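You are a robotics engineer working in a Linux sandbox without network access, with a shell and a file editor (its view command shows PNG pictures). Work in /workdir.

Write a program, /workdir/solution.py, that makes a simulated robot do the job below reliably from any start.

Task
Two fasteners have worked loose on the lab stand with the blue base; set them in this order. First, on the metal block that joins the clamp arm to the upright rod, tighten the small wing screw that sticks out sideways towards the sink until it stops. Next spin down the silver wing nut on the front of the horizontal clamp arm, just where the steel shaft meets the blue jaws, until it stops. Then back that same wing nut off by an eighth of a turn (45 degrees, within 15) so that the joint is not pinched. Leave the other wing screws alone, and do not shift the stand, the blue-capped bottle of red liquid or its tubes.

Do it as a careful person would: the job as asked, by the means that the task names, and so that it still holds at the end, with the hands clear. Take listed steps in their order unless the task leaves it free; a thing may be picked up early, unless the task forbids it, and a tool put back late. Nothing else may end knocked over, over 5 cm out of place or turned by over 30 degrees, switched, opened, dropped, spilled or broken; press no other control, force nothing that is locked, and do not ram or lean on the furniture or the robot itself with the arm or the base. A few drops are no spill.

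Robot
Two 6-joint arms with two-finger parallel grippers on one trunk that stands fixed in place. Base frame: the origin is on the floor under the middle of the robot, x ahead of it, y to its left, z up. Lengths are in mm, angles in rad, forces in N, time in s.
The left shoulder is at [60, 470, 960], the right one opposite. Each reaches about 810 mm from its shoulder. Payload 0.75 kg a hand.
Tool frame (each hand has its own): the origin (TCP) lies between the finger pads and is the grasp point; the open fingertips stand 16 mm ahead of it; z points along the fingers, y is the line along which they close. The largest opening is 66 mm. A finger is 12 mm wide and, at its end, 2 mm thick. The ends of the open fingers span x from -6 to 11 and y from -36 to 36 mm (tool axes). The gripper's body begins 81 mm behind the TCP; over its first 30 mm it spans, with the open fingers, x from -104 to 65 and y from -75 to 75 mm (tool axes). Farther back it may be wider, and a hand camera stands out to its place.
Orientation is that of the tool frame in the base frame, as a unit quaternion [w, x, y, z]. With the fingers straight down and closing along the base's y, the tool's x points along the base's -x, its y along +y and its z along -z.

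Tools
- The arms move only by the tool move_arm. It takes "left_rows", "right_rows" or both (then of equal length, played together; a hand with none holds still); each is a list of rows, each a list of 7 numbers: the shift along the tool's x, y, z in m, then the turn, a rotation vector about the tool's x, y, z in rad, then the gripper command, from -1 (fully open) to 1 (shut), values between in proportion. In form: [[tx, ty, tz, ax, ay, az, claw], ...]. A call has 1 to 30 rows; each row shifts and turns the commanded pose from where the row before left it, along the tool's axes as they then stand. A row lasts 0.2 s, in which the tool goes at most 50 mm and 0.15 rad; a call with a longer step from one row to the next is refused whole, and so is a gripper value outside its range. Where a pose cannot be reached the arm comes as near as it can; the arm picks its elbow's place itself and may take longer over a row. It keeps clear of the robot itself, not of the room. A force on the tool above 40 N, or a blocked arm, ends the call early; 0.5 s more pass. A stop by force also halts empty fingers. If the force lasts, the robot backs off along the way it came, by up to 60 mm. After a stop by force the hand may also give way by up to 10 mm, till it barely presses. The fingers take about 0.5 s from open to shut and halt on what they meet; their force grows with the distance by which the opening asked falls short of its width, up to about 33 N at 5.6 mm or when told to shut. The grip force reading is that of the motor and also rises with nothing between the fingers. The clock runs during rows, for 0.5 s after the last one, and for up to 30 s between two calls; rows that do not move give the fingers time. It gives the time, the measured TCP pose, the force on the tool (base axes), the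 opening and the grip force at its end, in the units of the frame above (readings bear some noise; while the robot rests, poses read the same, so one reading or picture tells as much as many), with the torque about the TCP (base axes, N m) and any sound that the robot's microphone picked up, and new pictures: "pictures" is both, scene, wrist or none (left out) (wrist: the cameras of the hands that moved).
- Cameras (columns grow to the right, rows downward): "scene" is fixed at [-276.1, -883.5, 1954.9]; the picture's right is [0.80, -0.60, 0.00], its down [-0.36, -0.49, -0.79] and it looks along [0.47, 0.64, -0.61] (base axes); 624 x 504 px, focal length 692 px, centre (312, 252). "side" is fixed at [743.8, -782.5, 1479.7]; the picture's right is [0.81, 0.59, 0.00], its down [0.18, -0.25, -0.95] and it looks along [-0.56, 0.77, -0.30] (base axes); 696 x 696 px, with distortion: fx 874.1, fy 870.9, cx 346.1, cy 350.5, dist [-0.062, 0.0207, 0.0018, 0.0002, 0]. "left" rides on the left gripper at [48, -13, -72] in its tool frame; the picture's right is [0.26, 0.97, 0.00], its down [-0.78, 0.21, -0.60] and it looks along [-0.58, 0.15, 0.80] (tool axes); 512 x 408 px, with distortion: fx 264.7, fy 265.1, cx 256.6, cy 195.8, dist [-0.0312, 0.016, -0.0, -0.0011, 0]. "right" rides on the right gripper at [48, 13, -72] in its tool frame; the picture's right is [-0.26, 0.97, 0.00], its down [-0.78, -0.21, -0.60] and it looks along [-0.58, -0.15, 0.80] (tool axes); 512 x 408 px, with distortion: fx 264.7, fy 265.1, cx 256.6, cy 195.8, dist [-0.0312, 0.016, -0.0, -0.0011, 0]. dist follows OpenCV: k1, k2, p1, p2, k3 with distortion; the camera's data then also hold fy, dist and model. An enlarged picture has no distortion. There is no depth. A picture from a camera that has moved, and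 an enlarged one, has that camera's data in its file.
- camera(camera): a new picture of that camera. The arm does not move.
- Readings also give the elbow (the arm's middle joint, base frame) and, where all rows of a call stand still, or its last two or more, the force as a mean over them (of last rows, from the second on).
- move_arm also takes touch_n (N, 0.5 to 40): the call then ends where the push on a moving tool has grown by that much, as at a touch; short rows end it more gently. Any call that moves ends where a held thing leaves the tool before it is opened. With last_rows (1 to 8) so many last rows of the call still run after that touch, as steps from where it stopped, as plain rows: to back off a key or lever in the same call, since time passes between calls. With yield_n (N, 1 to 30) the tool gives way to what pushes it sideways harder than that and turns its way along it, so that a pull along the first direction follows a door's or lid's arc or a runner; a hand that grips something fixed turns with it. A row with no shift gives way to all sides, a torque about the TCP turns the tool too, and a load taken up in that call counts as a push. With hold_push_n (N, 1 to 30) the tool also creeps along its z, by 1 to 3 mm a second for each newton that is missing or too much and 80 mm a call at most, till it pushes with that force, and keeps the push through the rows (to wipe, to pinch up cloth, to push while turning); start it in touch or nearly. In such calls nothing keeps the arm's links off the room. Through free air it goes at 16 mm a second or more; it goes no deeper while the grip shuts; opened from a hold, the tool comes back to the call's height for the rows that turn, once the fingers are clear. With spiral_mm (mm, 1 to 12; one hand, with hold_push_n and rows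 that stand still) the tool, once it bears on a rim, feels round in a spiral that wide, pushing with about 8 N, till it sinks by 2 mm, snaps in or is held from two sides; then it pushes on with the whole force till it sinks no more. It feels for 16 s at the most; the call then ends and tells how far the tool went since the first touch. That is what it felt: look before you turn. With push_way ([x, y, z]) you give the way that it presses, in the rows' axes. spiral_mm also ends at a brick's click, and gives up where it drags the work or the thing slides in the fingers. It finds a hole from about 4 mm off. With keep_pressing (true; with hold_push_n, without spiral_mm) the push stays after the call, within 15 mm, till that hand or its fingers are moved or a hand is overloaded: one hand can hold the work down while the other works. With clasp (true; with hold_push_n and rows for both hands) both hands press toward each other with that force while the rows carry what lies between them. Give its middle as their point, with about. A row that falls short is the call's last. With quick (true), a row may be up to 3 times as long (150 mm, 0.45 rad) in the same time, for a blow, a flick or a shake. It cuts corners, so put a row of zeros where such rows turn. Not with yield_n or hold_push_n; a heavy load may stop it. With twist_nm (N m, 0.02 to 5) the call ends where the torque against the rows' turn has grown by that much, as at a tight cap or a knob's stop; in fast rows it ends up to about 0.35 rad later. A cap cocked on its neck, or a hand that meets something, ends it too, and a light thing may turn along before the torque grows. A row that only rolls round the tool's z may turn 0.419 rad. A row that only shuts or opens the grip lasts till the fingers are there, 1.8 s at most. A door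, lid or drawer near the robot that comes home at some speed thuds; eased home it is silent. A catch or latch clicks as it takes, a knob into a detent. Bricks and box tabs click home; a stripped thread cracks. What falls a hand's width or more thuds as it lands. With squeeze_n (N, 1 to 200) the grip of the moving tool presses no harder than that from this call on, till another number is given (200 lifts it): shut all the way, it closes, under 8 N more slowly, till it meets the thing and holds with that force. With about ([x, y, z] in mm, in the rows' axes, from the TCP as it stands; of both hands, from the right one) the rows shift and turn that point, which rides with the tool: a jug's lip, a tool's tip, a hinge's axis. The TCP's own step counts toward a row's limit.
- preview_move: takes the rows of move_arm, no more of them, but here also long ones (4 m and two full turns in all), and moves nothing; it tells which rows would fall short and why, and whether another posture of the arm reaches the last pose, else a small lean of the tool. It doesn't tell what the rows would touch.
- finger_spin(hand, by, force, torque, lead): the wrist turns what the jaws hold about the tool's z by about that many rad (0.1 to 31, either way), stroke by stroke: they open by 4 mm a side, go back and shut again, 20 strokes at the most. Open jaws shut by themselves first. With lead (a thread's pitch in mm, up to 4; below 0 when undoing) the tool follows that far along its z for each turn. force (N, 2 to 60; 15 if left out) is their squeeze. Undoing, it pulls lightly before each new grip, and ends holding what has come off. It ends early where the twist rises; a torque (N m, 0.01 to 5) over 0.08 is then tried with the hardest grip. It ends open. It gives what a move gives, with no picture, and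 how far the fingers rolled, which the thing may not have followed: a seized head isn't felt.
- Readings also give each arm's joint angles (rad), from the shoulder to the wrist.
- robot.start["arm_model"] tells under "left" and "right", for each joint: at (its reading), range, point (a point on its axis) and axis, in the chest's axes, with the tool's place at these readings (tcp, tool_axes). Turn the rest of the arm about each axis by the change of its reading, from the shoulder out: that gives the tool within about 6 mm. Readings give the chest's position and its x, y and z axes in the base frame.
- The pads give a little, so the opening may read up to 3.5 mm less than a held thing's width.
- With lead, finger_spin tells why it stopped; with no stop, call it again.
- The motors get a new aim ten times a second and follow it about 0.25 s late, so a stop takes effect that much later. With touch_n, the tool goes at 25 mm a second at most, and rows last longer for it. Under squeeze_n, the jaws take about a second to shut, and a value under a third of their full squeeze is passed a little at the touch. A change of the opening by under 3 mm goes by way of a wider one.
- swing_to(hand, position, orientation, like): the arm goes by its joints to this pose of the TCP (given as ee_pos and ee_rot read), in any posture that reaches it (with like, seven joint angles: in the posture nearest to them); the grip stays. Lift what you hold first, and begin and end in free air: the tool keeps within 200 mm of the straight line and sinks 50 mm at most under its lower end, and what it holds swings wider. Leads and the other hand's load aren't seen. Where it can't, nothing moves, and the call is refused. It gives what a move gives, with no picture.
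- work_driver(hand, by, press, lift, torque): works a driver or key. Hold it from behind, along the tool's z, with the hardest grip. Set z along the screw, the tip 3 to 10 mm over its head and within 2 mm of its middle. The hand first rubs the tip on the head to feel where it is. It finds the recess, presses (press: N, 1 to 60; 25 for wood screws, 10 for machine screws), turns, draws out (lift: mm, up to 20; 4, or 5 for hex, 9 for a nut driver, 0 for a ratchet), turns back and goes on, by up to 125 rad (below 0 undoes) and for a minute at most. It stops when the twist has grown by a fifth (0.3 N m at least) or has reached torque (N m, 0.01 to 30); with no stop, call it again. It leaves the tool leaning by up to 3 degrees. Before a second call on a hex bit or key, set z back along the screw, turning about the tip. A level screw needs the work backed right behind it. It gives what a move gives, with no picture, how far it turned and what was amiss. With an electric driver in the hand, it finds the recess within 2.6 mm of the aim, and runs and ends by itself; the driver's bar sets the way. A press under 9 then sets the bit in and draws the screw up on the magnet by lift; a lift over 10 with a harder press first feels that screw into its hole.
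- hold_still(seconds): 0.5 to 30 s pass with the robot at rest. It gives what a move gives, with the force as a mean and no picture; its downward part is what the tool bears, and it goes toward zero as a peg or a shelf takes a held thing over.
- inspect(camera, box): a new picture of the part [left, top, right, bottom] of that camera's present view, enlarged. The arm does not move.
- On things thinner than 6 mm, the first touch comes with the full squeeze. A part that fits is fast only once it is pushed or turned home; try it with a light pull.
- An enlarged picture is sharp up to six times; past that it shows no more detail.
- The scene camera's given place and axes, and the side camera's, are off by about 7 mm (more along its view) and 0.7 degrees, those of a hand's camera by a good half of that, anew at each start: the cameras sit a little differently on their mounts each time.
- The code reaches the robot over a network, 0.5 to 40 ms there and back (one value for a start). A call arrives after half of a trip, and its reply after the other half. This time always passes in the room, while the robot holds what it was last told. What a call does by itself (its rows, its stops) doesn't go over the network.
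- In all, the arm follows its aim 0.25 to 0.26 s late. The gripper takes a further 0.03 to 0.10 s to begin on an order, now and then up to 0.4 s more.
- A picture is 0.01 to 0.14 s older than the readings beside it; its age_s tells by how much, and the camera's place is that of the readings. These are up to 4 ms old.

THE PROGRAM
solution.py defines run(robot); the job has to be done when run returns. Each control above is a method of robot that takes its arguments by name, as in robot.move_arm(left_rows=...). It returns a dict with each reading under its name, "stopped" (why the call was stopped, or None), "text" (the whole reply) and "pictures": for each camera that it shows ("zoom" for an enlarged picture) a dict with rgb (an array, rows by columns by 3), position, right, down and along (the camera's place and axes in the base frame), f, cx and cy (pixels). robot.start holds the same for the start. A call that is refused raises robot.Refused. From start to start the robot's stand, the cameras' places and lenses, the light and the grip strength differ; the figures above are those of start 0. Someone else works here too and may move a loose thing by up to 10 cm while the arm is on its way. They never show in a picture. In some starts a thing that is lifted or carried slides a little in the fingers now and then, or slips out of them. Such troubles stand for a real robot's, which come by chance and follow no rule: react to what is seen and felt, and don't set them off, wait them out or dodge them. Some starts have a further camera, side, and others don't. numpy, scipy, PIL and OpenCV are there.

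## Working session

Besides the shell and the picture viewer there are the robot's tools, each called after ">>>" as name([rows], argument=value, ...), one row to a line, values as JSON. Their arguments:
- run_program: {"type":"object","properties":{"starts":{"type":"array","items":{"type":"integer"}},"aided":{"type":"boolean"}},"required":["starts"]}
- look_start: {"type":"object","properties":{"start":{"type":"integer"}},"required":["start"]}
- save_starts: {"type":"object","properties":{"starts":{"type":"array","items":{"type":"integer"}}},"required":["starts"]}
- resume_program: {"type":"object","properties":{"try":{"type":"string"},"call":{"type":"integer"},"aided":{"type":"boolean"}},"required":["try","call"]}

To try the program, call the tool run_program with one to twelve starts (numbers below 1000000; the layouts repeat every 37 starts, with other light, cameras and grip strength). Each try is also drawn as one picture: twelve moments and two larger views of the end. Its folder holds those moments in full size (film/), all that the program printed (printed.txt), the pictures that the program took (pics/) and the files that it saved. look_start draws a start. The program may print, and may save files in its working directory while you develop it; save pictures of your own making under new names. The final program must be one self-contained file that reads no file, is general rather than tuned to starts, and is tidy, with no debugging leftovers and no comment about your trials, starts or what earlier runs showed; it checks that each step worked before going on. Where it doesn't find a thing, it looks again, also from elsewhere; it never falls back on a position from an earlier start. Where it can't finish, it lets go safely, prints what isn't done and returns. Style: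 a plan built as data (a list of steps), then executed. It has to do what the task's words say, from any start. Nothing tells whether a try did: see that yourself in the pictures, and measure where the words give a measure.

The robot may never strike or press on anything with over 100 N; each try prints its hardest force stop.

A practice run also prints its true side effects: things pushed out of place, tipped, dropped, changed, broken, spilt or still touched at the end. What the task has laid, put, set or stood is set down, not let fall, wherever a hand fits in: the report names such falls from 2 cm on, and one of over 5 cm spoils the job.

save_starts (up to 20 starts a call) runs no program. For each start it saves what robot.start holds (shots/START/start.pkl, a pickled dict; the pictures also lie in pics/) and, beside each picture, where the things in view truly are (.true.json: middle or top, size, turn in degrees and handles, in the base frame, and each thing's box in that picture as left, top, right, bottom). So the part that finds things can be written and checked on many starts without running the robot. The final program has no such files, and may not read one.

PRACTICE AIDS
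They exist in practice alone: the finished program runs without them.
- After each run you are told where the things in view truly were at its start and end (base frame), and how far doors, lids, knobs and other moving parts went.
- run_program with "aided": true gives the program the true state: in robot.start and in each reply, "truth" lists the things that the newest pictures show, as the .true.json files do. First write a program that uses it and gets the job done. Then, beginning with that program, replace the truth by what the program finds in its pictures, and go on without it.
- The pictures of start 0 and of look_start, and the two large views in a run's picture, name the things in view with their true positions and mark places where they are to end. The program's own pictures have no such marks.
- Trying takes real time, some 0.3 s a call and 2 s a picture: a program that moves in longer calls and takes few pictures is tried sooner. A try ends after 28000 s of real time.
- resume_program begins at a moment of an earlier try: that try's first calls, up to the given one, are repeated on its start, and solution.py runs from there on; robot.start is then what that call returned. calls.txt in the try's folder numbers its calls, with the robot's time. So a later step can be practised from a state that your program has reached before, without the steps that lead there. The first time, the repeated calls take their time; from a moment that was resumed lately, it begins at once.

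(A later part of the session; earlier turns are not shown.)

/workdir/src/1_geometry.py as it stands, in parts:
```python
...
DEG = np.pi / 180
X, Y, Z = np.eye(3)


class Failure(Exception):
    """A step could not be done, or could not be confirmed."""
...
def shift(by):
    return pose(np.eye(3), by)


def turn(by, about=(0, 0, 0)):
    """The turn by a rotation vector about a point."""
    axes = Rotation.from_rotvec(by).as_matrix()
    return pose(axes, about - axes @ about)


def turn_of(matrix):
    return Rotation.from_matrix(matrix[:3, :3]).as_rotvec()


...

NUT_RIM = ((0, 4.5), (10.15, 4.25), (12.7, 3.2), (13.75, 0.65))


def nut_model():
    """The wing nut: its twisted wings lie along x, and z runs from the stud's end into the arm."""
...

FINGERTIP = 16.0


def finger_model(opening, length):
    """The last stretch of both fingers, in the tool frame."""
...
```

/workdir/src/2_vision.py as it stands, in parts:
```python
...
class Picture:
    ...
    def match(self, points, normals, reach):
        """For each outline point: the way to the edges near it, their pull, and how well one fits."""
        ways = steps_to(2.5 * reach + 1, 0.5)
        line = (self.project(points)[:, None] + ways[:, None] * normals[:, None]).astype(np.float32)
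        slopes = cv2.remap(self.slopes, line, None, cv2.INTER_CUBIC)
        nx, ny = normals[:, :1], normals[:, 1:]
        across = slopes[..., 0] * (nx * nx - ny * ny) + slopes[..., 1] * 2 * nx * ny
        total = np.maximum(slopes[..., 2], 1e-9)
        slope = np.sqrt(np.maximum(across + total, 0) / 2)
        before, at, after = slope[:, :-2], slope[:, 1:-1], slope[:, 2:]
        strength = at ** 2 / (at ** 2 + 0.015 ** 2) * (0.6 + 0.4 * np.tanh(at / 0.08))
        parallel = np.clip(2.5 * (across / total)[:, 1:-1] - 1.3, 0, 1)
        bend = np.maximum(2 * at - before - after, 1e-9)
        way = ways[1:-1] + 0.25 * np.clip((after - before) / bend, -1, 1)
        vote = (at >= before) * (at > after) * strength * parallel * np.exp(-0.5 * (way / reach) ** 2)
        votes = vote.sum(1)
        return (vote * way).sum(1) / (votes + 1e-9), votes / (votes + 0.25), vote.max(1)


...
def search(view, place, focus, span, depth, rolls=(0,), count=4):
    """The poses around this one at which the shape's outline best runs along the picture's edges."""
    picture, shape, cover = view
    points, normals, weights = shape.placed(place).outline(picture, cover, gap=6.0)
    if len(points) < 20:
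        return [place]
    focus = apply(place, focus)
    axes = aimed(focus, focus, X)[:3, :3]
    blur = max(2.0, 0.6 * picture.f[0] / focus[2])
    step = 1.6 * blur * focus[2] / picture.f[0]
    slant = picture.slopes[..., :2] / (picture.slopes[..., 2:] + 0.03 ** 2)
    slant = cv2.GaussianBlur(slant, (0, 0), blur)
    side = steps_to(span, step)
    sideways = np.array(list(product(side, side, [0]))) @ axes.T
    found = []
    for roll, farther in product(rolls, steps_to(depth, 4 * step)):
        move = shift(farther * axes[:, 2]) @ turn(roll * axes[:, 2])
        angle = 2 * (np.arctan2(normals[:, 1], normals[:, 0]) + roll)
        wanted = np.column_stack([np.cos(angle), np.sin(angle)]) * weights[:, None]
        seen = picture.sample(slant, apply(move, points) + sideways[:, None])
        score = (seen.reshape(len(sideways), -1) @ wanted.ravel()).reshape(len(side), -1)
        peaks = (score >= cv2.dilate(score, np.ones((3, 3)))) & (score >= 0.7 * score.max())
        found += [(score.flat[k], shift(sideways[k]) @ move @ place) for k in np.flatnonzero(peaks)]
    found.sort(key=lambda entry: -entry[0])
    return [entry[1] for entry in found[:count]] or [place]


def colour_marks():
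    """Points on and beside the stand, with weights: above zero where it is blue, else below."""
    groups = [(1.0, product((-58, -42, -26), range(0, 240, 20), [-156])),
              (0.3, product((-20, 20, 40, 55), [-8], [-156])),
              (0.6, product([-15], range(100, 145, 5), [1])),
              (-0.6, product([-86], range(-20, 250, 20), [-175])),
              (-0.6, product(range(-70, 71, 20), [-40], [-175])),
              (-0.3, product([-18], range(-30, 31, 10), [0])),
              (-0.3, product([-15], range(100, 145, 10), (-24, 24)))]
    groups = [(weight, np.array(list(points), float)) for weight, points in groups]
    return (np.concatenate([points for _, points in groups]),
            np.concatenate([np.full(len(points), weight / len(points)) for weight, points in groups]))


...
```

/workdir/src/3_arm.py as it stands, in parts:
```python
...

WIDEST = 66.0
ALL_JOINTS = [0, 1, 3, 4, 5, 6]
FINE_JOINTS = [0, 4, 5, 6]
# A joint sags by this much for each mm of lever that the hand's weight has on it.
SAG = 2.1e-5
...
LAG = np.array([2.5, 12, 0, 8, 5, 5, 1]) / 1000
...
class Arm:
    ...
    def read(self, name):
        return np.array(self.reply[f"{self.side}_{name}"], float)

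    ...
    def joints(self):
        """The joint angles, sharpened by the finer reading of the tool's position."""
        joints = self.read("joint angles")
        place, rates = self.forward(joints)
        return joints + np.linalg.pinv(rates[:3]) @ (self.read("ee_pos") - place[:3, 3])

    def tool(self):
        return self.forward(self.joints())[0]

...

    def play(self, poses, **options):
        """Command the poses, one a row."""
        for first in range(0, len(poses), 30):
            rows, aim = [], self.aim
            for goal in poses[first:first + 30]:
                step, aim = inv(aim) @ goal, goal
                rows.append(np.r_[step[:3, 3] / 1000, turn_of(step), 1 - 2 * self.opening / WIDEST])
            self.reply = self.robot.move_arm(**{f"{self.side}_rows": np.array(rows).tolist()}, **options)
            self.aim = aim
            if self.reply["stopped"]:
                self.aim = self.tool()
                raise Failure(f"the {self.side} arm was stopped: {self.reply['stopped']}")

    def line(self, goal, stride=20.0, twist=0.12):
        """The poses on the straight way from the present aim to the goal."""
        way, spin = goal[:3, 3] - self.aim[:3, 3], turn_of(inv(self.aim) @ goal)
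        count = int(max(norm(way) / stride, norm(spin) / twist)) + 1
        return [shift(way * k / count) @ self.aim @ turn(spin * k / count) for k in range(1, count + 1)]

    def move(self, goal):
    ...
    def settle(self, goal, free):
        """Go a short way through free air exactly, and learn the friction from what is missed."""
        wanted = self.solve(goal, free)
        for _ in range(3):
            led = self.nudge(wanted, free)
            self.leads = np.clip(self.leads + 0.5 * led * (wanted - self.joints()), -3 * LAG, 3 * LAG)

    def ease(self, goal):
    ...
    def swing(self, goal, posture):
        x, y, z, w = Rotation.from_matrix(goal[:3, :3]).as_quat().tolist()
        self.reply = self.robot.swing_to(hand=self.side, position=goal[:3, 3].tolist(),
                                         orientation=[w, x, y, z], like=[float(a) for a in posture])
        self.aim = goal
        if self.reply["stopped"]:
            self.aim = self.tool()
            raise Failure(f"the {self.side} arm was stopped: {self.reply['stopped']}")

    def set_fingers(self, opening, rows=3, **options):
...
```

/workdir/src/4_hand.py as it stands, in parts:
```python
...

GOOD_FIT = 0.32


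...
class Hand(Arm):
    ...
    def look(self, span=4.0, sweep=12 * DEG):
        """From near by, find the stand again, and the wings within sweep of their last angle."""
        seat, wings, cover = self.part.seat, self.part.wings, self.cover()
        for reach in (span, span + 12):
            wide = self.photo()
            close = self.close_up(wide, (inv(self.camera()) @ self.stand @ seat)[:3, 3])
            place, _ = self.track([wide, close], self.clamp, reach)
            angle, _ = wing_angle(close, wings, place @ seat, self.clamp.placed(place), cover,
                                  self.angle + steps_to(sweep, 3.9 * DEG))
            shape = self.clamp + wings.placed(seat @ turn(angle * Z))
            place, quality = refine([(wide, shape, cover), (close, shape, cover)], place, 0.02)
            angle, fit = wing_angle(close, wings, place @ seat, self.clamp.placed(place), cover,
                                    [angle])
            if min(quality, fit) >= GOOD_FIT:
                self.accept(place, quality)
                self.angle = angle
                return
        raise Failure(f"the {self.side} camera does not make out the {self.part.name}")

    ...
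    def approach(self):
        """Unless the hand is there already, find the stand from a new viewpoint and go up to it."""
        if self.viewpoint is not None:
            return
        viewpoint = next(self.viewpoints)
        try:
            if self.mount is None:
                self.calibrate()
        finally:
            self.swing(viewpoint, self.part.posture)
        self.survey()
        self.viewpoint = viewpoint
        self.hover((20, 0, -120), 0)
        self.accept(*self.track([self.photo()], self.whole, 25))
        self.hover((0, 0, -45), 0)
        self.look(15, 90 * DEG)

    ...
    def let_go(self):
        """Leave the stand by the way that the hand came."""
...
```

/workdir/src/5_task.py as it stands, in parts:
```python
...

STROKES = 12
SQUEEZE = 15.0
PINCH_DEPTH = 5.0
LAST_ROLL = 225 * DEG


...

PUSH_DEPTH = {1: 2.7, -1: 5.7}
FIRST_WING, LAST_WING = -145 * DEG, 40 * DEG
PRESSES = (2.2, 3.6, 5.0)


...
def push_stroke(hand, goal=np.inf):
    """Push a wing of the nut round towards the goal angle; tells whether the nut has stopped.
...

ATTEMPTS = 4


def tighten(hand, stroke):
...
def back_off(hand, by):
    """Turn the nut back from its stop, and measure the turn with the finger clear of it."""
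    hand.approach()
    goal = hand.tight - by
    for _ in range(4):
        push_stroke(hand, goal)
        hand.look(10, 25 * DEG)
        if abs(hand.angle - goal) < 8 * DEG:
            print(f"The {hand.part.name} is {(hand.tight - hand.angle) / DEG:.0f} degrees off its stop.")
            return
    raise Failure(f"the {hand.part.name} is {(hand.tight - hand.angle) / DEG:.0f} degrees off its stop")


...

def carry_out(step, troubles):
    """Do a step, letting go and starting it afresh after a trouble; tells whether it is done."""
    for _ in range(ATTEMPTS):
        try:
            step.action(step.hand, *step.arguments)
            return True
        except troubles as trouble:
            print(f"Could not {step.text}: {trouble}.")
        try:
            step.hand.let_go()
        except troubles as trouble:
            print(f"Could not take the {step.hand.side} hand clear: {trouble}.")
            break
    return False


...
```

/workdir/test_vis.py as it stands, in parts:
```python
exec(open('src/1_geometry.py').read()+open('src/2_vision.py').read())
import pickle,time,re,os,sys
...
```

View /workdir/runs/017_start9/film.png

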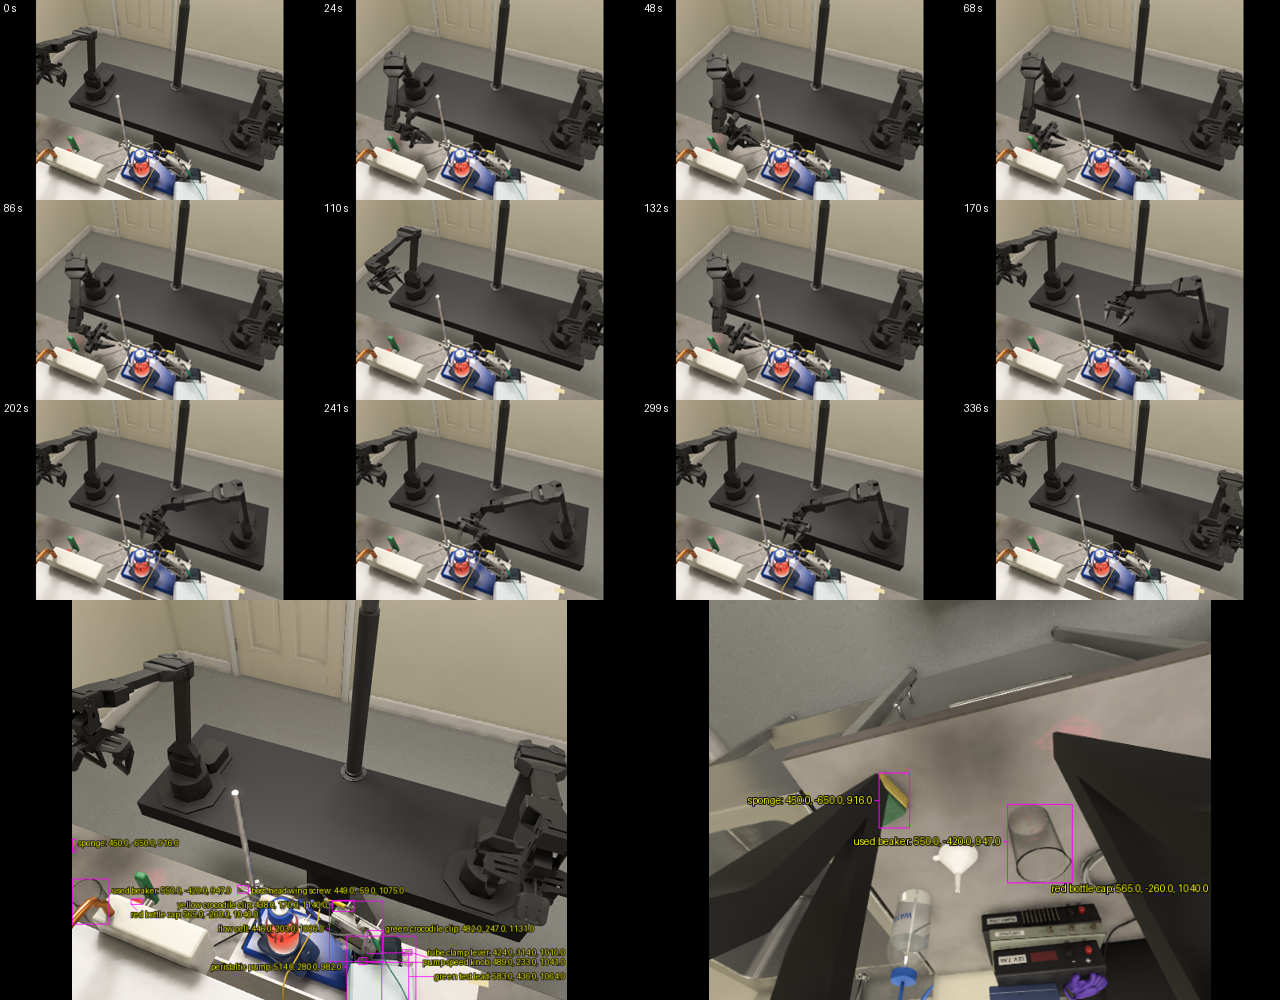

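```bash
cd /workdir && python3 - <<'E'
def sub(f,*pairs):
    s=open(f).read()
    for a,b in pairs:
        assert s.count(a)==1,(f,a)
        s=s.replace(a,b)
    open(f,'w').write(s)
sub('src/1_geometry.py',
("NUT_RIM = ((0, 4.5), (10.15, 4.25), (12.7, 3.2), (13.75, 0.65))\n\n\n",""),
("FINGERTIP = 16.0\n\n\n",""),
("X, Y, Z = np.eye(3)\n","X, Y, Z = np.eye(3)\nFINGERTIP = 16.0  # how far the fingertips stand ahead of the TCP\nWIDEST = 66.0     # the largest opening\n"))
sub('src/2_vision.py',
('"""For each outline point: the way to the edges near it, their pull, and how well one fits."""','"""For each outline point: the way to nearby edges, their pull, and how well one fits."""'),
("        vote = (at >= before) * (at > after) * strength * parallel * np.exp(-0.5 * (way / reach) ** 2)\n",
 "        peak = (at >= before) & (at > after)\n        vote = peak * strength * parallel * np.exp(-0.5 * (way / reach) ** 2)\n"),
("The poses around this one at which the shape's outline best runs along the picture's edges.","The poses near this one at which the shape's outline best follows the picture's edges."),
("""    return (np.concatenate([points for _, points in groups]),
            np.concatenate([np.full(len(points), weight / len(points)) for weight, points in groups]))""",
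"""    weights = [np.full(len(points), weight / len(points)) for weight, points in groups]
    return np.concatenate([points for _, points in groups]), np.concatenate(weights)"""))
sub('src/3_arm.py',
("WIDEST = 66.0\n",""),
("ALL_JOINTS = [0, 1, 3, 4, 5, 6]\nFINE_JOINTS = [0, 4, 5, 6]\n","ALL_JOINTS = [0, 1, 3, 4, 5, 6]\nFINE_JOINTS = [0, 4, 5, 6]  # all but the shoulder and elbow, which have the most friction\n"),
("""                rows.append(np.r_[step[:3, 3] / 1000, turn_of(step), 1 - 2 * self.opening / WIDEST])
            self.reply = self.robot.move_arm(**{f"{self.side}_rows": np.array(rows).tolist()}, **options)
            self.aim = aim
            if self.reply["stopped"]:
                self.aim = self.tool()
                raise Failure(f"the {self.side} arm was stopped: {self.reply['stopped']}")
""","""                rows.append(np.r_[step[:3, 3] / 1000, turn_of(step), claw].tolist())
            self.take(self.robot.move_arm(**{f"{self.side}_rows": rows}, **options), aim)
"""),
('''    def play(self, poses, **options):
        """Command the poses, one a row."""
''','''    def take(self, reply, aim):
        """Take in the reply to a move towards this aim."""
        self.reply, self.aim = reply, aim
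        if reply["stopped"]:
            self.aim = self.tool()
            raise Failure(f"the {self.side} arm was stopped: {reply['stopped']}")

    def play(self, poses, **options):
        """Command the poses, one a row."""
        claw = 1 - 2 * self.opening / WIDEST
'''),
("        return [shift(way * k / count) @ self.aim @ turn(spin * k / count) for k in range(1, count + 1)]\n",
 "        shares = np.arange(1, count + 1) / count\n        return [shift(way * share) @ self.aim @ turn(spin * share) for share in shares]\n"),
("            self.leads = np.clip(self.leads + 0.5 * led * (wanted - self.joints()), -3 * LAG, 3 * LAG)\n",
 "            missed = led * (wanted - self.joints())\n            self.leads = np.clip(self.leads + 0.5 * missed, -3 * LAG, 3 * LAG)\n"),
("""        self.reply = self.robot.swing_to(hand=self.side, position=goal[:3, 3].tolist(),
                                         orientation=[w, x, y, z], like=[float(a) for a in posture])
        self.aim = goal
        if self.reply["stopped"]:
            self.aim = self.tool()
            raise Failure(f"the {self.side} arm was stopped: {self.reply['stopped']}")
""","""        reply = self.robot.swing_to(hand=self.side, position=goal[:3, 3].tolist(),
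                                    orientation=[w, x, y, z], like=[float(a) for a in posture])
        self.take(reply, goal)
"""))
sub('src/4_hand.py',
("GOOD_FIT = 0.32\n","# The share of the stand's edges, and of the wings' alone, that a fit must match to be believed.\nGOOD_FIT, GOOD_WING_FIT = 0.32, 0.26\n"),
("if min(quality, fit) >= GOOD_FIT:","if quality >= GOOD_FIT and fit >= GOOD_WING_FIT:"),
('"""Unless the hand is there already, find the stand from a new viewpoint and go up to it."""',
 '''"""Unless the hand is there already, find the stand from a new viewpoint and go up to it.

        The hand moves on even if its fingertips were not made out, to see them on other ground.
        """'''))
sub('src/5_task.py',
("""STROKES = 12
SQUEEZE = 15.0
PINCH_DEPTH = 5.0
LAST_ROLL = 225 * DEG
""","""SQUEEZE = 15.0         # the force of the pinch, in N
PINCH_DEPTH = 5.0      # how far the fingertips reach over the paddle
LAST_ROLL = 225 * DEG  # where a stroke ends at the latest
"""),
("""PUSH_DEPTH = {1: 2.7, -1: 5.7}
FIRST_WING, LAST_WING = -145 * DEG, 40 * DEG
PRESSES = (2.2, 3.6, 5.0)
""","""# A wing's half width, by the distance from the stud.
NUT_RIM = ((0, 4.5), (10.15, 4.25), (12.7, 3.2), (13.75, 0.65))
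# How deep the fingertip goes to catch the twisted wing, clockwise and anticlockwise.
PUSH_DEPTH = {1: 2.7, -1: 5.7}
# The angles between which the fingertip can follow a wing.
FIRST_WING, LAST_WING = -145 * DEG, 40 * DEG
# How far the fingertip is aimed into the wing; the nut has stopped when it withstands all of these.
PRESSES = (2.2, 3.6, 5.0)
"""),
("ATTEMPTS = 4\n","ATTEMPTS = 4\nSTROKES = 12\n"),
("""    goal = hand.tight - by
    for _ in range(4):
        push_stroke(hand, goal)
        hand.look(10, 25 * DEG)
        if abs(hand.angle - goal) < 8 * DEG:
            print(f"The {hand.part.name} is {(hand.tight - hand.angle) / DEG:.0f} degrees off its stop.")
            return
    raise Failure(f"the {hand.part.name} is {(hand.tight - hand.angle) / DEG:.0f} degrees off its stop")
""","""    for _ in range(ATTEMPTS):
        push_stroke(hand, hand.tight - by)
        hand.look(10, 25 * DEG)
        eased = hand.tight - hand.angle
        if abs(eased - by) < 8 * DEG:
            print(f"The {hand.part.name} is {eased / DEG:.0f} degrees off its stop.")
            return
    raise Failure(f"the {hand.part.name} is {eased / DEG:.0f} degrees off its stop")
"""),
('''def carry_out(step, troubles):''','''def get_clear(hand, troubles):
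    """Let go and leave the stand; tells whether the hand is clear of it."""
    for _ in range(2):
        try:
            hand.let_go()
            return True
        except troubles as trouble:
            print(f"Could not take the {hand.side} hand clear: {trouble}.")
    return False


def carry_out(step, troubles):'''),
("""        try:
            step.hand.let_go()
        except troubles as trouble:
            print(f"Could not take the {step.hand.side} hand clear: {trouble}.")
            break
""","""        if not get_clear(step.hand, troubles):
            break
"""))
E
cat src/[1-5]*.py > solution.py; awk 'length>100{print NR": "$0}' solution.py; python3 -c "import solution"; tail -c 300 solution.py | cat -A | tail -4; grep -n -E "open\(|pickle|truth" solution.py
```

```text
        if not carry_out(step, (Failure, robot.Refused)):$
            print("Not done: " + "; ".join(rest.text for rest in plan[number:]) + ".")$
            return$
        print(f"Done: {step.text}.")$
```

>>> run_program(starts=[111,149,224,299,374,449])

```text
start 111: the program ran to its end; ended at 191 s after 178 calls; force stops 0; side effects: none; picture: runs/018_start111/film.png
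truly, at the start (base frame, mm): boss head wing screw middle [449.0, -59.0, 1075.0], turned to 50.0 degrees (shut 0.0, open 180.0); clamp shaft wing nut middle [424.0, 60.0, 1076.0], turned to 100.0 degrees (shut 0.0, open 180.0); tube clamp lever middle [424.0, 314.0, 1010.0], turned to -0.0 degrees (shut 0.0, open 70.0); green crocodile clip middle [482.0, 247.0, 1131.0], turned -89.0 degrees; green test lead middle [583.0, 436.0, 1064.0]; pump track shoe middle [434.0, 255.0, 995.0], slid to -0.0 (shut 0.0, open 6.0); tube connector middle [396.0, 321.0, 907.0], turned -53.0 degrees; flow cell middle [445.0, 203.0, 1086.0], turned -89.0 degrees; pump rotor middle [437.0, 256.0, 962.0], turned to -0.0 degrees (shut 0.0, open 360.0); pump speed knob middle [489.0, 233.0, 1041.0], turned to 124.1 degrees (shut 0.0, open 270.0); used beaker middle [550.0, -420.0, 947.0], turned -90.0 degrees; yellow crocodile clip middle [438.0, 170.0, 1140.0], turned -89.0 degrees; sponge middle [450.0, -650.0, 916.0]; peristaltic pump middle [514.0, 280.0, 982.0], turned -73.0 degrees; red bottle cap middle [565.0, -260.0, 1040.0], turned -175.0 degrees; feed tube middle [369.0, 181.0, 947.0]
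truly, at the end (base frame, mm): boss head wing screw middle [449.0, -59.0, 1075.0], turned to -0.0 degrees (shut 0.0, open 180.0); clamp shaft wing nut middle [424.0, 59.0, 1076.0], turned to 43.7 degrees (shut 0.0, open 180.0); tube clamp lever middle [424.0, 314.0, 1010.0], turned to -0.0 degrees (shut 0.0, open 70.0); green crocodile clip middle [482.0, 247.0, 1131.0], turned -89.0 degrees; green test lead middle [583.0, 436.0, 1064.0]; pump track shoe middle [434.0, 255.0, 995.0], slid to -0.0 (shut 0.0, open 6.0); tube connector middle [396.0, 321.0, 907.0], turned -53.0 degrees; pump rotor middle [437.0, 256.0, 962.0], turned to 0.0 degrees (shut 0.0, open 360.0); flow cell middle [446.0, 203.0, 1086.0], turned -89.0 degrees; pump speed knob middle [489.0, 233.0, 1041.0], turned to 124.1 degrees (shut 0.0, open 270.0); used beaker middle [550.0, -420.0, 947.0], turned -90.0 degrees; peristaltic pump middle [514.0, 280.0, 982.0], turned -73.0 degrees; yellow crocodile clip middle [438.0, 170.0, 1140.0], turned -89.0 degrees; sponge middle [450.0, -650.0, 916.0]; red bottle cap middle [565.0, -260.0, 1040.0], turned -175.0 degrees; feed tube middle [369.0, 181.0, 947.0]
truly, parts that move: boss head wing screw turns from 0 (shut) to 180 (open) degrees: 50 at the start, -0 to 50 on the way, -0 at the end; clamp shaft wing nut turns from 0 (shut) to 180 (open) degrees: 100 at the start, -0 to 100 on the way, 43.7 at the end; tube clamp lever turns from 0 (shut) to 70 (open) degrees: -0 at the start, -0 to -0 on the way, -0 at the end; pump track shoe slides from 0 (shut) to 6 (open) mm: -0 at the start, -0 to -0 on the way, -0 at the end; pump rotor turns from 0 (shut) to 360 (open) degrees: -0 at the start, -0 to -0 on the way, 0 at the end; pump speed knob turns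 from 0 (shut) to 270 (open) degrees: 124.1 at the start, 124.1 to 124.1 on the way, 124.1 at the end; stand clamp slides from 0 (shut) to 250 (open) mm: -56.5 at the start, -56.5 to -56.5 on the way, -56.5 at the end; clamp wing screw turns from 0 (shut) to 360 (open) degrees: 0.2 at the start, 0.2 to 0.2 on the way, 0.2 at the end
Done: find the wing screw on the boss head.
Done: tighten the wing screw until it stops.
Done: take the right hand clear.
Done: find the wing nut on the clamp arm.
Done: spin the wing nut down until it stops.
The wing nut is 45 degrees off its stop.
Done: back the wing nut off by an eighth of a turn.
Done: take the left hand clear.

start 149: the program ran to its end; ended at 209 s after 202 calls; force stops 0; side effects: none; picture: runs/018_start149/film.png
truly, at the start (base frame, mm): boss head wing screw middle [499.0, -9.0, 1075.0], turned to 50.0 degrees (shut 0.0, open 180.0); clamp shaft wing nut middle [474.0, 110.0, 1076.0], turned to 100.0 degrees (shut 0.0, open 180.0); tube clamp lever middle [474.0, 364.0, 1010.0], turned to -0.0 degrees (shut 0.0, open 70.0); pump direction switch middle [513.0, 355.0, 1039.0], turned to 0.0 degrees (shut -25.0, open 25.0); green crocodile clip middle [532.0, 297.0, 1131.0], turned -89.0 degrees; pump inlet tube middle [465.0, 377.0, 933.0]; pump track shoe middle [484.0, 305.0, 995.0], slid to -0.0 (shut 0.0, open 6.0); tube connector middle [446.0, 371.0, 907.0], turned -53.0 degrees; flow cell middle [495.0, 253.0, 1086.0], turned -89.0 degrees; pump rotor middle [487.0, 306.0, 962.0], turned to -0.0 degrees (shut 0.0, open 360.0); yellow crocodile clip middle [488.0, 220.0, 1140.0], turned -89.0 degrees; pump speed knob middle [539.0, 283.0, 1041.0], turned to 124.1 degrees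 (shut 0.0, open 270.0); sponge middle [500.0, -600.0, 916.0]; feed tube middle [419.0, 231.0, 947.0]; green test lead middle [633.0, 486.0, 1064.0]; peristaltic pump middle [564.0, 330.0, 982.0], turned -73.0 degrees
truly, at the end (base frame, mm): boss head wing screw middle [499.0, -9.0, 1075.0], turned to -0.0 degrees (shut 0.0, open 180.0); clamp shaft wing nut middle [474.0, 110.0, 1076.0], turned to 50.2 degrees (shut 0.0, open 180.0); tube clamp lever middle [474.0, 364.0, 1010.0], turned to -0.0 degrees (shut 0.0, open 70.0); green crocodile clip middle [532.0, 297.0, 1131.0], turned -89.0 degrees; pump track shoe middle [484.0, 305.0, 995.0], slid to -0.0 (shut 0.0, open 6.0); flow cell middle [496.0, 253.0, 1086.0], turned -89.0 degrees; pump rotor middle [487.0, 306.0, 962.0], turned to 0.0 degrees (shut 0.0, open 360.0); yellow crocodile clip middle [488.0, 220.0, 1140.0], turned -89.0 degrees; pump speed knob middle [539.0, 283.0, 1041.0], turned to 124.1 degrees (shut 0.0, open 270.0); feed tube middle [419.0, 231.0, 947.0]; sponge middle [500.0, -600.0, 916.0]; green test lead middle [633.0, 486.0, 1064.0]; tube connector middle [452.0, 172.0, 1069.0], turned 161.0 degrees; peristaltic pump middle [564.0, 330.0, 982.0], turned -73.0 degrees; clamp jaw middle [506.0, 183.0, 1077.0], turned to 0.0 degrees (shut 0.0, open 8.0); tube connector middle [485.0, 234.0, 948.0], turned 72.0 degrees
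truly, parts that move: boss head wing screw turns from 0 (shut) to 180 (open) degrees: 50 at the start, -0 to 50 on the way, -0 at the end; clamp shaft wing nut turns from 0 (shut) to 180 (open) degrees: 100 at the start, -0 to 100 on the way, 50.2 at the end; tube clamp lever turns from 0 (shut) to 70 (open) degrees: -0 at the start, -0 to -0 on the way, -0 at the end; pump direction switch turns from -25 (shut) to 25 (open) degrees: 0 at the start, 0 to 0 on the way, 0 at the end; pump track shoe slides from 0 (shut) to 6 (open) mm: -0 at the start, -0 to -0 on the way, -0 at the end; pump rotor turns from 0 (shut) to 360 (open) degrees: -0 at the start, -0 to -0 on the way, 0 at the end; pump speed knob turns from 0 (shut) to 270 (open) degrees: 124.1 at the start, 124.1 to 124.1 on the way, 124.1 at the end; stand clamp slides from 0 (shut) to 250 (open) mm: -56.5 at the start, -56.5 to -56.5 on the way, -56.5 at the end
Done: find the wing screw on the boss head.
Done: tighten the wing screw until it stops.
Done: take the right hand clear.
Done: find the wing nut on the clamp arm.
Done: spin the wing nut down until it stops.
The wing nut is 50 degrees off its stop.
Done: back the wing nut off by an eighth of a turn.
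Done: take the left hand clear.

start 224: the program ran to its end; ended at 193 s after 185 calls; force stops 0; side effects: none; picture: runs/018_start224/film.png
truly, at the start (base frame, mm): boss head wing screw middle [449.0, -9.0, 1075.0], turned to 50.0 degrees (shut 0.0, open 180.0); clamp shaft wing nut middle [424.0, 110.0, 1076.0], turned to 100.0 degrees (shut 0.0, open 180.0); tube clamp lever middle [424.0, 364.0, 1010.0], turned to -0.0 degrees (shut 0.0, open 70.0); green crocodile clip middle [482.0, 297.0, 1131.0], turned -89.0 degrees; pump inlet tube middle [415.0, 377.0, 933.0]; flow cell middle [445.0, 253.0, 1086.0], turned -89.0 degrees; pump speed knob middle [489.0, 283.0, 1041.0], turned to 124.1 degrees (shut 0.0, open 270.0); yellow crocodile clip middle [438.0, 220.0, 1140.0], turned -89.0 degrees; green test lead middle [583.0, 486.0, 1064.0]; sponge middle [450.0, -600.0, 916.0]; peristaltic pump middle [514.0, 330.0, 982.0], turned -73.0 degrees; feed tube middle [369.0, 231.0, 947.0]; tube connector middle [402.0, 172.0, 1069.0], turned 161.0 degrees; return line middle [490.0, 199.0, 1154.0]; clamp jaw middle [456.0, 183.0, 1077.0], turned to 0.0 degrees (shut 0.0, open 8.0); used beaker middle [550.0, -370.0, 947.0], turned -90.0 degrees
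truly, at the end (base frame, mm): boss head wing screw middle [449.0, -9.0, 1075.0], turned to -0.0 degrees (shut 0.0, open 180.0); clamp shaft wing nut middle [424.0, 110.0, 1076.0], turned to 49.3 degrees (shut 0.0, open 180.0); tube clamp lever middle [424.0, 364.0, 1010.0], turned to -0.0 degrees (shut 0.0, open 70.0); pump direction switch middle [463.0, 355.0, 1039.0], turned to 0.0 degrees (shut -25.0, open 25.0); green crocodile clip middle [482.0, 297.0, 1131.0], turned -89.0 degrees; flow cell middle [446.0, 253.0, 1086.0], turned -89.0 degrees; pump speed knob middle [489.0, 283.0, 1041.0], turned to 124.1 degrees (shut 0.0, open 270.0); yellow crocodile clip middle [438.0, 220.0, 1140.0], turned -89.0 degrees; green test lead middle [583.0, 486.0, 1064.0]; peristaltic pump middle [514.0, 330.0, 982.0], turned -73.0 degrees; sponge middle [450.0, -600.0, 916.0]; feed tube middle [369.0, 231.0, 947.0]; tube connector middle [402.0, 172.0, 1069.0], turned 161.0 degrees; return line middle [490.0, 198.0, 1154.0]; clamp jaw middle [456.0, 183.0, 1077.0], turned to 0.0 degrees (shut 0.0, open 8.0); used beaker middle [550.0, -370.0, 947.0], turned -90.0 degrees
truly, parts that move: boss head wing screw turns from 0 (shut) to 180 (open) degrees: 50 at the start, -0 to 50.3 on the way, -0 at the end; clamp shaft wing nut turns from 0 (shut) to 180 (open) degrees: 100 at the start, -0 to 100 on the way, 49.3 at the end; tube clamp lever turns from 0 (shut) to 70 (open) degrees: -0 at the start, -0 to -0 on the way, -0 at the end; pump speed knob turns from 0 (shut) to 270 (open) degrees: 124.1 at the start, 124.1 to 124.1 on the way, 124.1 at the end; clamp jaw turns from 0 (shut) to 8 (open) degrees: 0 at the start, 0 to 0 on the way, 0 at the end; pump track shoe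 slides from 0 (shut) to 6 (open) mm: -0 at the start, -0 to -0 on the way, -0 at the end; pump rotor turns from 0 (shut) to 360 (open) degrees: -0 at the start, -0 to -0 on the way, -0 at the end; stand clamp slides from 0 (shut) to 250 (open) mm: -56.5 at the start, -56.5 to -56.5 on the way, -56.5 at the end
Done: find the wing screw on the boss head.
Done: tighten the wing screw until it stops.
Done: take the right hand clear.
Done: find the wing nut on the clamp arm.
Done: spin the wing nut down until it stops.
The wing nut is 50 degrees off its stop.
Done: back the wing nut off by an eighth of a turn.
Done: take the left hand clear.

start 299: the program ran to its end; ended at 181 s after 166 calls; force stops 0; side effects: none; picture: runs/018_start299/film.png
truly, at the start (base frame, mm): boss head wing screw middle [449.0, -59.0, 1075.0], turned to 50.0 degrees (shut 0.0, open 180.0); clamp shaft wing nut middle [424.0, 60.0, 1076.0], turned to 100.0 degrees (shut 0.0, open 180.0); tube clamp lever middle [424.0, 314.0, 1010.0], turned to -0.0 degrees (shut 0.0, open 70.0); pump direction switch middle [463.0, 305.0, 1039.0], turned to 0.0 degrees (shut -25.0, open 25.0); green crocodile clip middle [482.0, 247.0, 1131.0], turned -89.0 degrees; pump inlet tube middle [415.0, 327.0, 933.0]; green test lead middle [583.0, 436.0, 1064.0]; pump track shoe middle [434.0, 255.0, 995.0], slid to -0.0 (shut 0.0, open 6.0); tube connector middle [396.0, 321.0, 907.0], turned -53.0 degrees; flow cell middle [445.0, 203.0, 1086.0], turned -89.0 degrees; pump rotor middle [437.0, 256.0, 962.0], turned to -0.0 degrees (shut 0.0, open 360.0); pump speed knob middle [489.0, 233.0, 1041.0], turned to 124.1 degrees (shut 0.0, open 270.0); used beaker middle [550.0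, -420.0, 947.0], turned -90.0 degrees; sponge middle [450.0, -650.0, 916.0]; yellow crocodile clip middle [438.0, 170.0, 1140.0], turned -89.0 degrees; peristaltic pump middle [514.0, 280.0, 982.0], turned -73.0 degrees
truly, at the end (base frame, mm): boss head wing screw middle [449.0, -59.0, 1075.0], turned to -0.0 degrees (shut 0.0, open 180.0); clamp shaft wing nut middle [424.0, 59.0, 1076.0], turned to 43.8 degrees (shut 0.0, open 180.0); tube clamp lever middle [424.0, 314.0, 1010.0], turned to -0.0 degrees (shut 0.0, open 70.0); pump direction switch middle [463.0, 305.0, 1039.0], turned to 0.0 degrees (shut -25.0, open 25.0); green crocodile clip middle [482.0, 247.0, 1131.0], turned -89.0 degrees; green test lead middle [583.0, 436.0, 1064.0]; pump track shoe middle [434.0, 255.0, 995.0], slid to -0.0 (shut 0.0, open 6.0); tube connector middle [396.0, 321.0, 907.0], turned -53.0 degrees; pump rotor middle [437.0, 256.0, 962.0], turned to 0.0 degrees (shut 0.0, open 360.0); flow cell middle [446.0, 203.0, 1086.0], turned -89.0 degrees; pump speed knob middle [489.0, 233.0, 1041.0], turned to 124.1 degrees (shut 0.0, open 270.0); used beaker middle [550.0, -420.0, 947.0], turned -90.0 degrees; peristaltic pump middle [514.0, 280.0, 982.0], turned -73.0 degrees; sponge middle [450.0, -650.0, 916.0]; yellow crocodile clip middle [438.0, 170.0, 1140.0], turned -89.0 degrees; red bottle cap middle [565.0, -260.0, 1040.0], turned -175.0 degrees
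truly, parts that move: boss head wing screw turns from 0 (shut) to 180 (open) degrees: 50 at the start, -0 to 50 on the way, -0 at the end; clamp shaft wing nut turns from 0 (shut) to 180 (open) degrees: 100 at the start, -0 to 100 on the way, 43.8 at the end; tube clamp lever turns from 0 (shut) to 70 (open) degrees: -0 at the start, -0 to -0 on the way, -0 at the end; pump direction switch turns from -25 (shut) to 25 (open) degrees: 0 at the start, 0 to 0 on the way, 0 at the end; pump track shoe slides from 0 (shut) to 6 (open) mm: -0 at the start, -0 to -0 on the way, -0 at the end; pump rotor turns from 0 (shut) to 360 (open) degrees: -0 at the start, -0 to -0 on the way, 0 at the end; pump speed knob turns from 0 (shut) to 270 (open) degrees: 124.1 at the start, 124.1 to 124.1 on the way, 124.1 at the end; stand clamp slides from 0 (shut) to 250 (open) mm: -56.5 at the start, -56.5 to -56.5 on the way, -56.5 at the end
Done: find the wing screw on the boss head.
Done: tighten the wing screw until it stops.
Done: take the right hand clear.
Done: find the wing nut on the clamp arm.
Done: spin the wing nut down until it stops.
The wing nut is 43 degrees off its stop.
Done: back the wing nut off by an eighth of a turn.
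Done: take the left hand clear.

start 374: the program ran to its end; ended at 198 s after 185 calls; force stops 0; side effects: none; picture: runs/018_start374/film.png
truly, at the start (base frame, mm): boss head wing screw middle [499.0, -9.0, 1075.0], turned to 50.0 degrees (shut 0.0, open 180.0); tube clamp lever middle [474.0, 364.0, 1010.0], turned to -0.0 degrees (shut 0.0, open 70.0); pump direction switch middle [513.0, 355.0, 1039.0], turned to 0.0 degrees (shut -25.0, open 25.0); green crocodile clip middle [532.0, 297.0, 1131.0], turned -89.0 degrees; pump inlet tube middle [465.0, 377.0, 933.0]; flow cell middle [495.0, 253.0, 1086.0], turned -89.0 degrees; yellow crocodile clip middle [488.0, 220.0, 1140.0], turned -89.0 degrees; pump speed knob middle [539.0, 283.0, 1041.0], turned to 124.1 degrees (shut 0.0, open 270.0); sponge middle [500.0, -600.0, 916.0]; feed tube middle [419.0, 231.0, 947.0]; green test lead middle [633.0, 486.0, 1064.0]; peristaltic pump middle [564.0, 330.0, 982.0], turned -73.0 degrees; return line middle [540.0, 199.0, 1154.0]; clamp jaw middle [506.0, 183.0, 1077.0], turned to 0.0 degrees (shut 0.0, open 8.0); used beaker middle [600.0, -370.0, 947.0], turned -90.0 degrees; suction tube middle [480.0, 134.0, 1128.0]
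truly, at the end (base frame, mm): boss head wing screw middle [499.0, -9.0, 1075.0], turned to -0.0 degrees (shut 0.0, open 180.0); clamp shaft wing nut middle [474.0, 109.0, 1076.0], turned to 43.8 degrees (shut 0.0, open 180.0); tube clamp lever middle [474.0, 364.0, 1010.0], turned to -0.0 degrees (shut 0.0, open 70.0); green crocodile clip middle [532.0, 297.0, 1131.0], turned -89.0 degrees; flow cell middle [496.0, 253.0, 1086.0], turned -89.0 degrees; yellow crocodile clip middle [488.0, 220.0, 1140.0], turned -89.0 degrees; pump speed knob middle [539.0, 283.0, 1041.0], turned to 124.1 degrees (shut 0.0, open 270.0); feed tube middle [419.0, 231.0, 947.0]; sponge middle [500.0, -600.0, 916.0]; green test lead middle [633.0, 486.0, 1064.0]; tube connector middle [452.0, 172.0, 1069.0], turned 161.0 degrees; peristaltic pump middle [564.0, 330.0, 982.0], turned -73.0 degrees; clamp jaw middle [506.0, 183.0, 1077.0], turned to 0.0 degrees (shut 0.0, open 8.0); return line middle [540.0, 198.0, 1154.0]; used beaker middle [600.0, -370.0, 947.0], turned -90.0 degrees; suction tube middle [481.0, 134.0, 1128.0]
truly, parts that move: boss head wing screw turns from 0 (shut) to 180 (open) degrees: 50 at the start, -0 to 50.4 on the way, -0 at the end; tube clamp lever turns from 0 (shut) to 70 (open) degrees: -0 at the start, -0 to -0 on the way, -0 at the end; pump direction switch turns from -25 (shut) to 25 (open) degrees: 0 at the start, 0 to 0 on the way, 0 at the end; pump speed knob turns from 0 (shut) to 270 (open) degrees: 124.1 at the start, 124.1 to 124.1 on the way, 124.1 at the end; clamp jaw turns from 0 (shut) to 8 (open) degrees: 0 at the start, 0 to 0 on the way, 0 at the end; clamp wing screw turns from 0 (shut) to 360 (open) degrees: 0.2 at the start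, 0.2 to 0.2 on the way, 0.2 at the end; clamp shaft wing nut turns from 0 (shut) to 180 (open) degrees: 100 at the start, -0 to 100 on the way, 43.8 at the end; pump track shoe slides from 0 (shut) to 6 (open) mm: -0 at the start, -0 to -0 on the way, -0 at the end
Done: find the wing screw on the boss head.
Done: tighten the wing screw until it stops.
Done: take the right hand clear.
Done: find the wing nut on the clamp arm.
Done: spin the wing nut down until it stops.
The wing nut is 43 degrees off its stop.
Done: back the wing nut off by an eighth of a turn.
Done: take the left hand clear.

start 449: the program ran to its end; ended at 188 s after 176 calls; force stops 0; side effects: none; picture: runs/018_start449/film.png
truly, at the start (base frame, mm): boss head wing screw middle [449.0, -9.0, 1075.0], turned to 50.0 degrees (shut 0.0, open 180.0); clamp shaft wing nut middle [424.0, 110.0, 1076.0], turned to 100.0 degrees (shut 0.0, open 180.0); tube clamp lever middle [424.0, 364.0, 1010.0], turned to -0.0 degrees (shut 0.0, open 70.0); green crocodile clip middle [482.0, 297.0, 1131.0], turned -89.0 degrees; pump track shoe middle [434.0, 305.0, 995.0], slid to -0.0 (shut 0.0, open 6.0); flow cell middle [445.0, 253.0, 1086.0], turned -89.0 degrees; tube connector middle [396.0, 371.0, 907.0], turned -53.0 degrees; pump rotor middle [437.0, 306.0, 962.0], turned to -0.0 degrees (shut 0.0, open 360.0); pump speed knob middle [489.0, 283.0, 1041.0], turned to 124.1 degrees (shut 0.0, open 270.0); yellow crocodile clip middle [438.0, 220.0, 1140.0], turned -89.0 degrees; green test lead middle [583.0, 486.0, 1064.0]; sponge middle [450.0, -600.0, 916.0]; peristaltic pump middle [514.0, 330.0, 982.0], turned -73.0 degrees; feed tube middle [369.0, 231.0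, 947.0]; tube connector middle [402.0, 172.0, 1069.0], turned 161.0 degrees; return line middle [490.0, 199.0, 1154.0]
truly, at the end (base frame, mm): boss head wing screw middle [449.0, -9.0, 1075.0], turned to -0.0 degrees (shut 0.0, open 180.0); clamp shaft wing nut middle [424.0, 109.0, 1076.0], turned to 47.2 degrees (shut 0.0, open 180.0); tube clamp lever middle [424.0, 364.0, 1010.0], turned to -0.0 degrees (shut 0.0, open 70.0); green crocodile clip middle [482.0, 297.0, 1131.0], turned -89.0 degrees; pump track shoe middle [434.0, 305.0, 995.0], slid to -0.0 (shut 0.0, open 6.0); flow cell middle [446.0, 253.0, 1086.0], turned -89.0 degrees; tube connector middle [396.0, 371.0, 907.0], turned -53.0 degrees; pump rotor middle [437.0, 306.0, 962.0], turned to 0.0 degrees (shut 0.0, open 360.0); pump speed knob middle [489.0, 283.0, 1041.0], turned to 124.1 degrees (shut 0.0, open 270.0); green test lead middle [583.0, 486.0, 1064.0]; yellow crocodile clip middle [438.0, 220.0, 1140.0], turned -89.0 degrees; sponge middle [450.0, -600.0, 916.0]; peristaltic pump middle [514.0, 330.0, 982.0], turned -73.0 degrees; feed tube middle [369.0, 231.0, 947.0]; tube connector middle [402.0, 172.0, 1069.0], turned 161.0 degrees; return line middle [490.0, 198.0, 1154.0]
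truly, parts that move: boss head wing screw turns from 0 (shut) to 180 (open) degrees: 50 at the start, -0 to 50 on the way, -0 at the end; clamp shaft wing nut turns from 0 (shut) to 180 (open) degrees: 100 at the start, -0 to 100 on the way, 47.2 at the end; tube clamp lever turns from 0 (shut) to 70 (open) degrees: -0 at the start, -0 to -0 on the way, -0 at the end; pump track shoe slides from 0 (shut) to 6 (open) mm: -0 at the start, -0 to -0 on the way, -0 at the end; pump rotor turns from 0 (shut) to 360 (open) degrees: -0 at the start, -0 to -0 on the way, 0 at the end; pump speed knob turns from 0 (shut) to 270 (open) degrees: 124.1 at the start, 124.1 to 124.1 on the way, 124.1 at the end; stand clamp slides from 0 (shut) to 250 (open) mm: -56.5 at the start, -56.5 to -56.5 on the way, -56.5 at the end; clamp wing screw turns from 0 (shut) to 360 (open) degrees: 0.2 at the start, 0.2 to 0.2 on the way, 0.2 at the end
Done: find the wing screw on the boss head.
Done: tighten the wing screw until it stops.
Done: take the right hand clear.
Done: find the wing nut on the clamp arm.
Done: spin the wing nut down until it stops.
The wing nut is 47 degrees off its stop.
Done: back the wing nut off by an eighth of a turn.
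Done: take the left hand clear.
```

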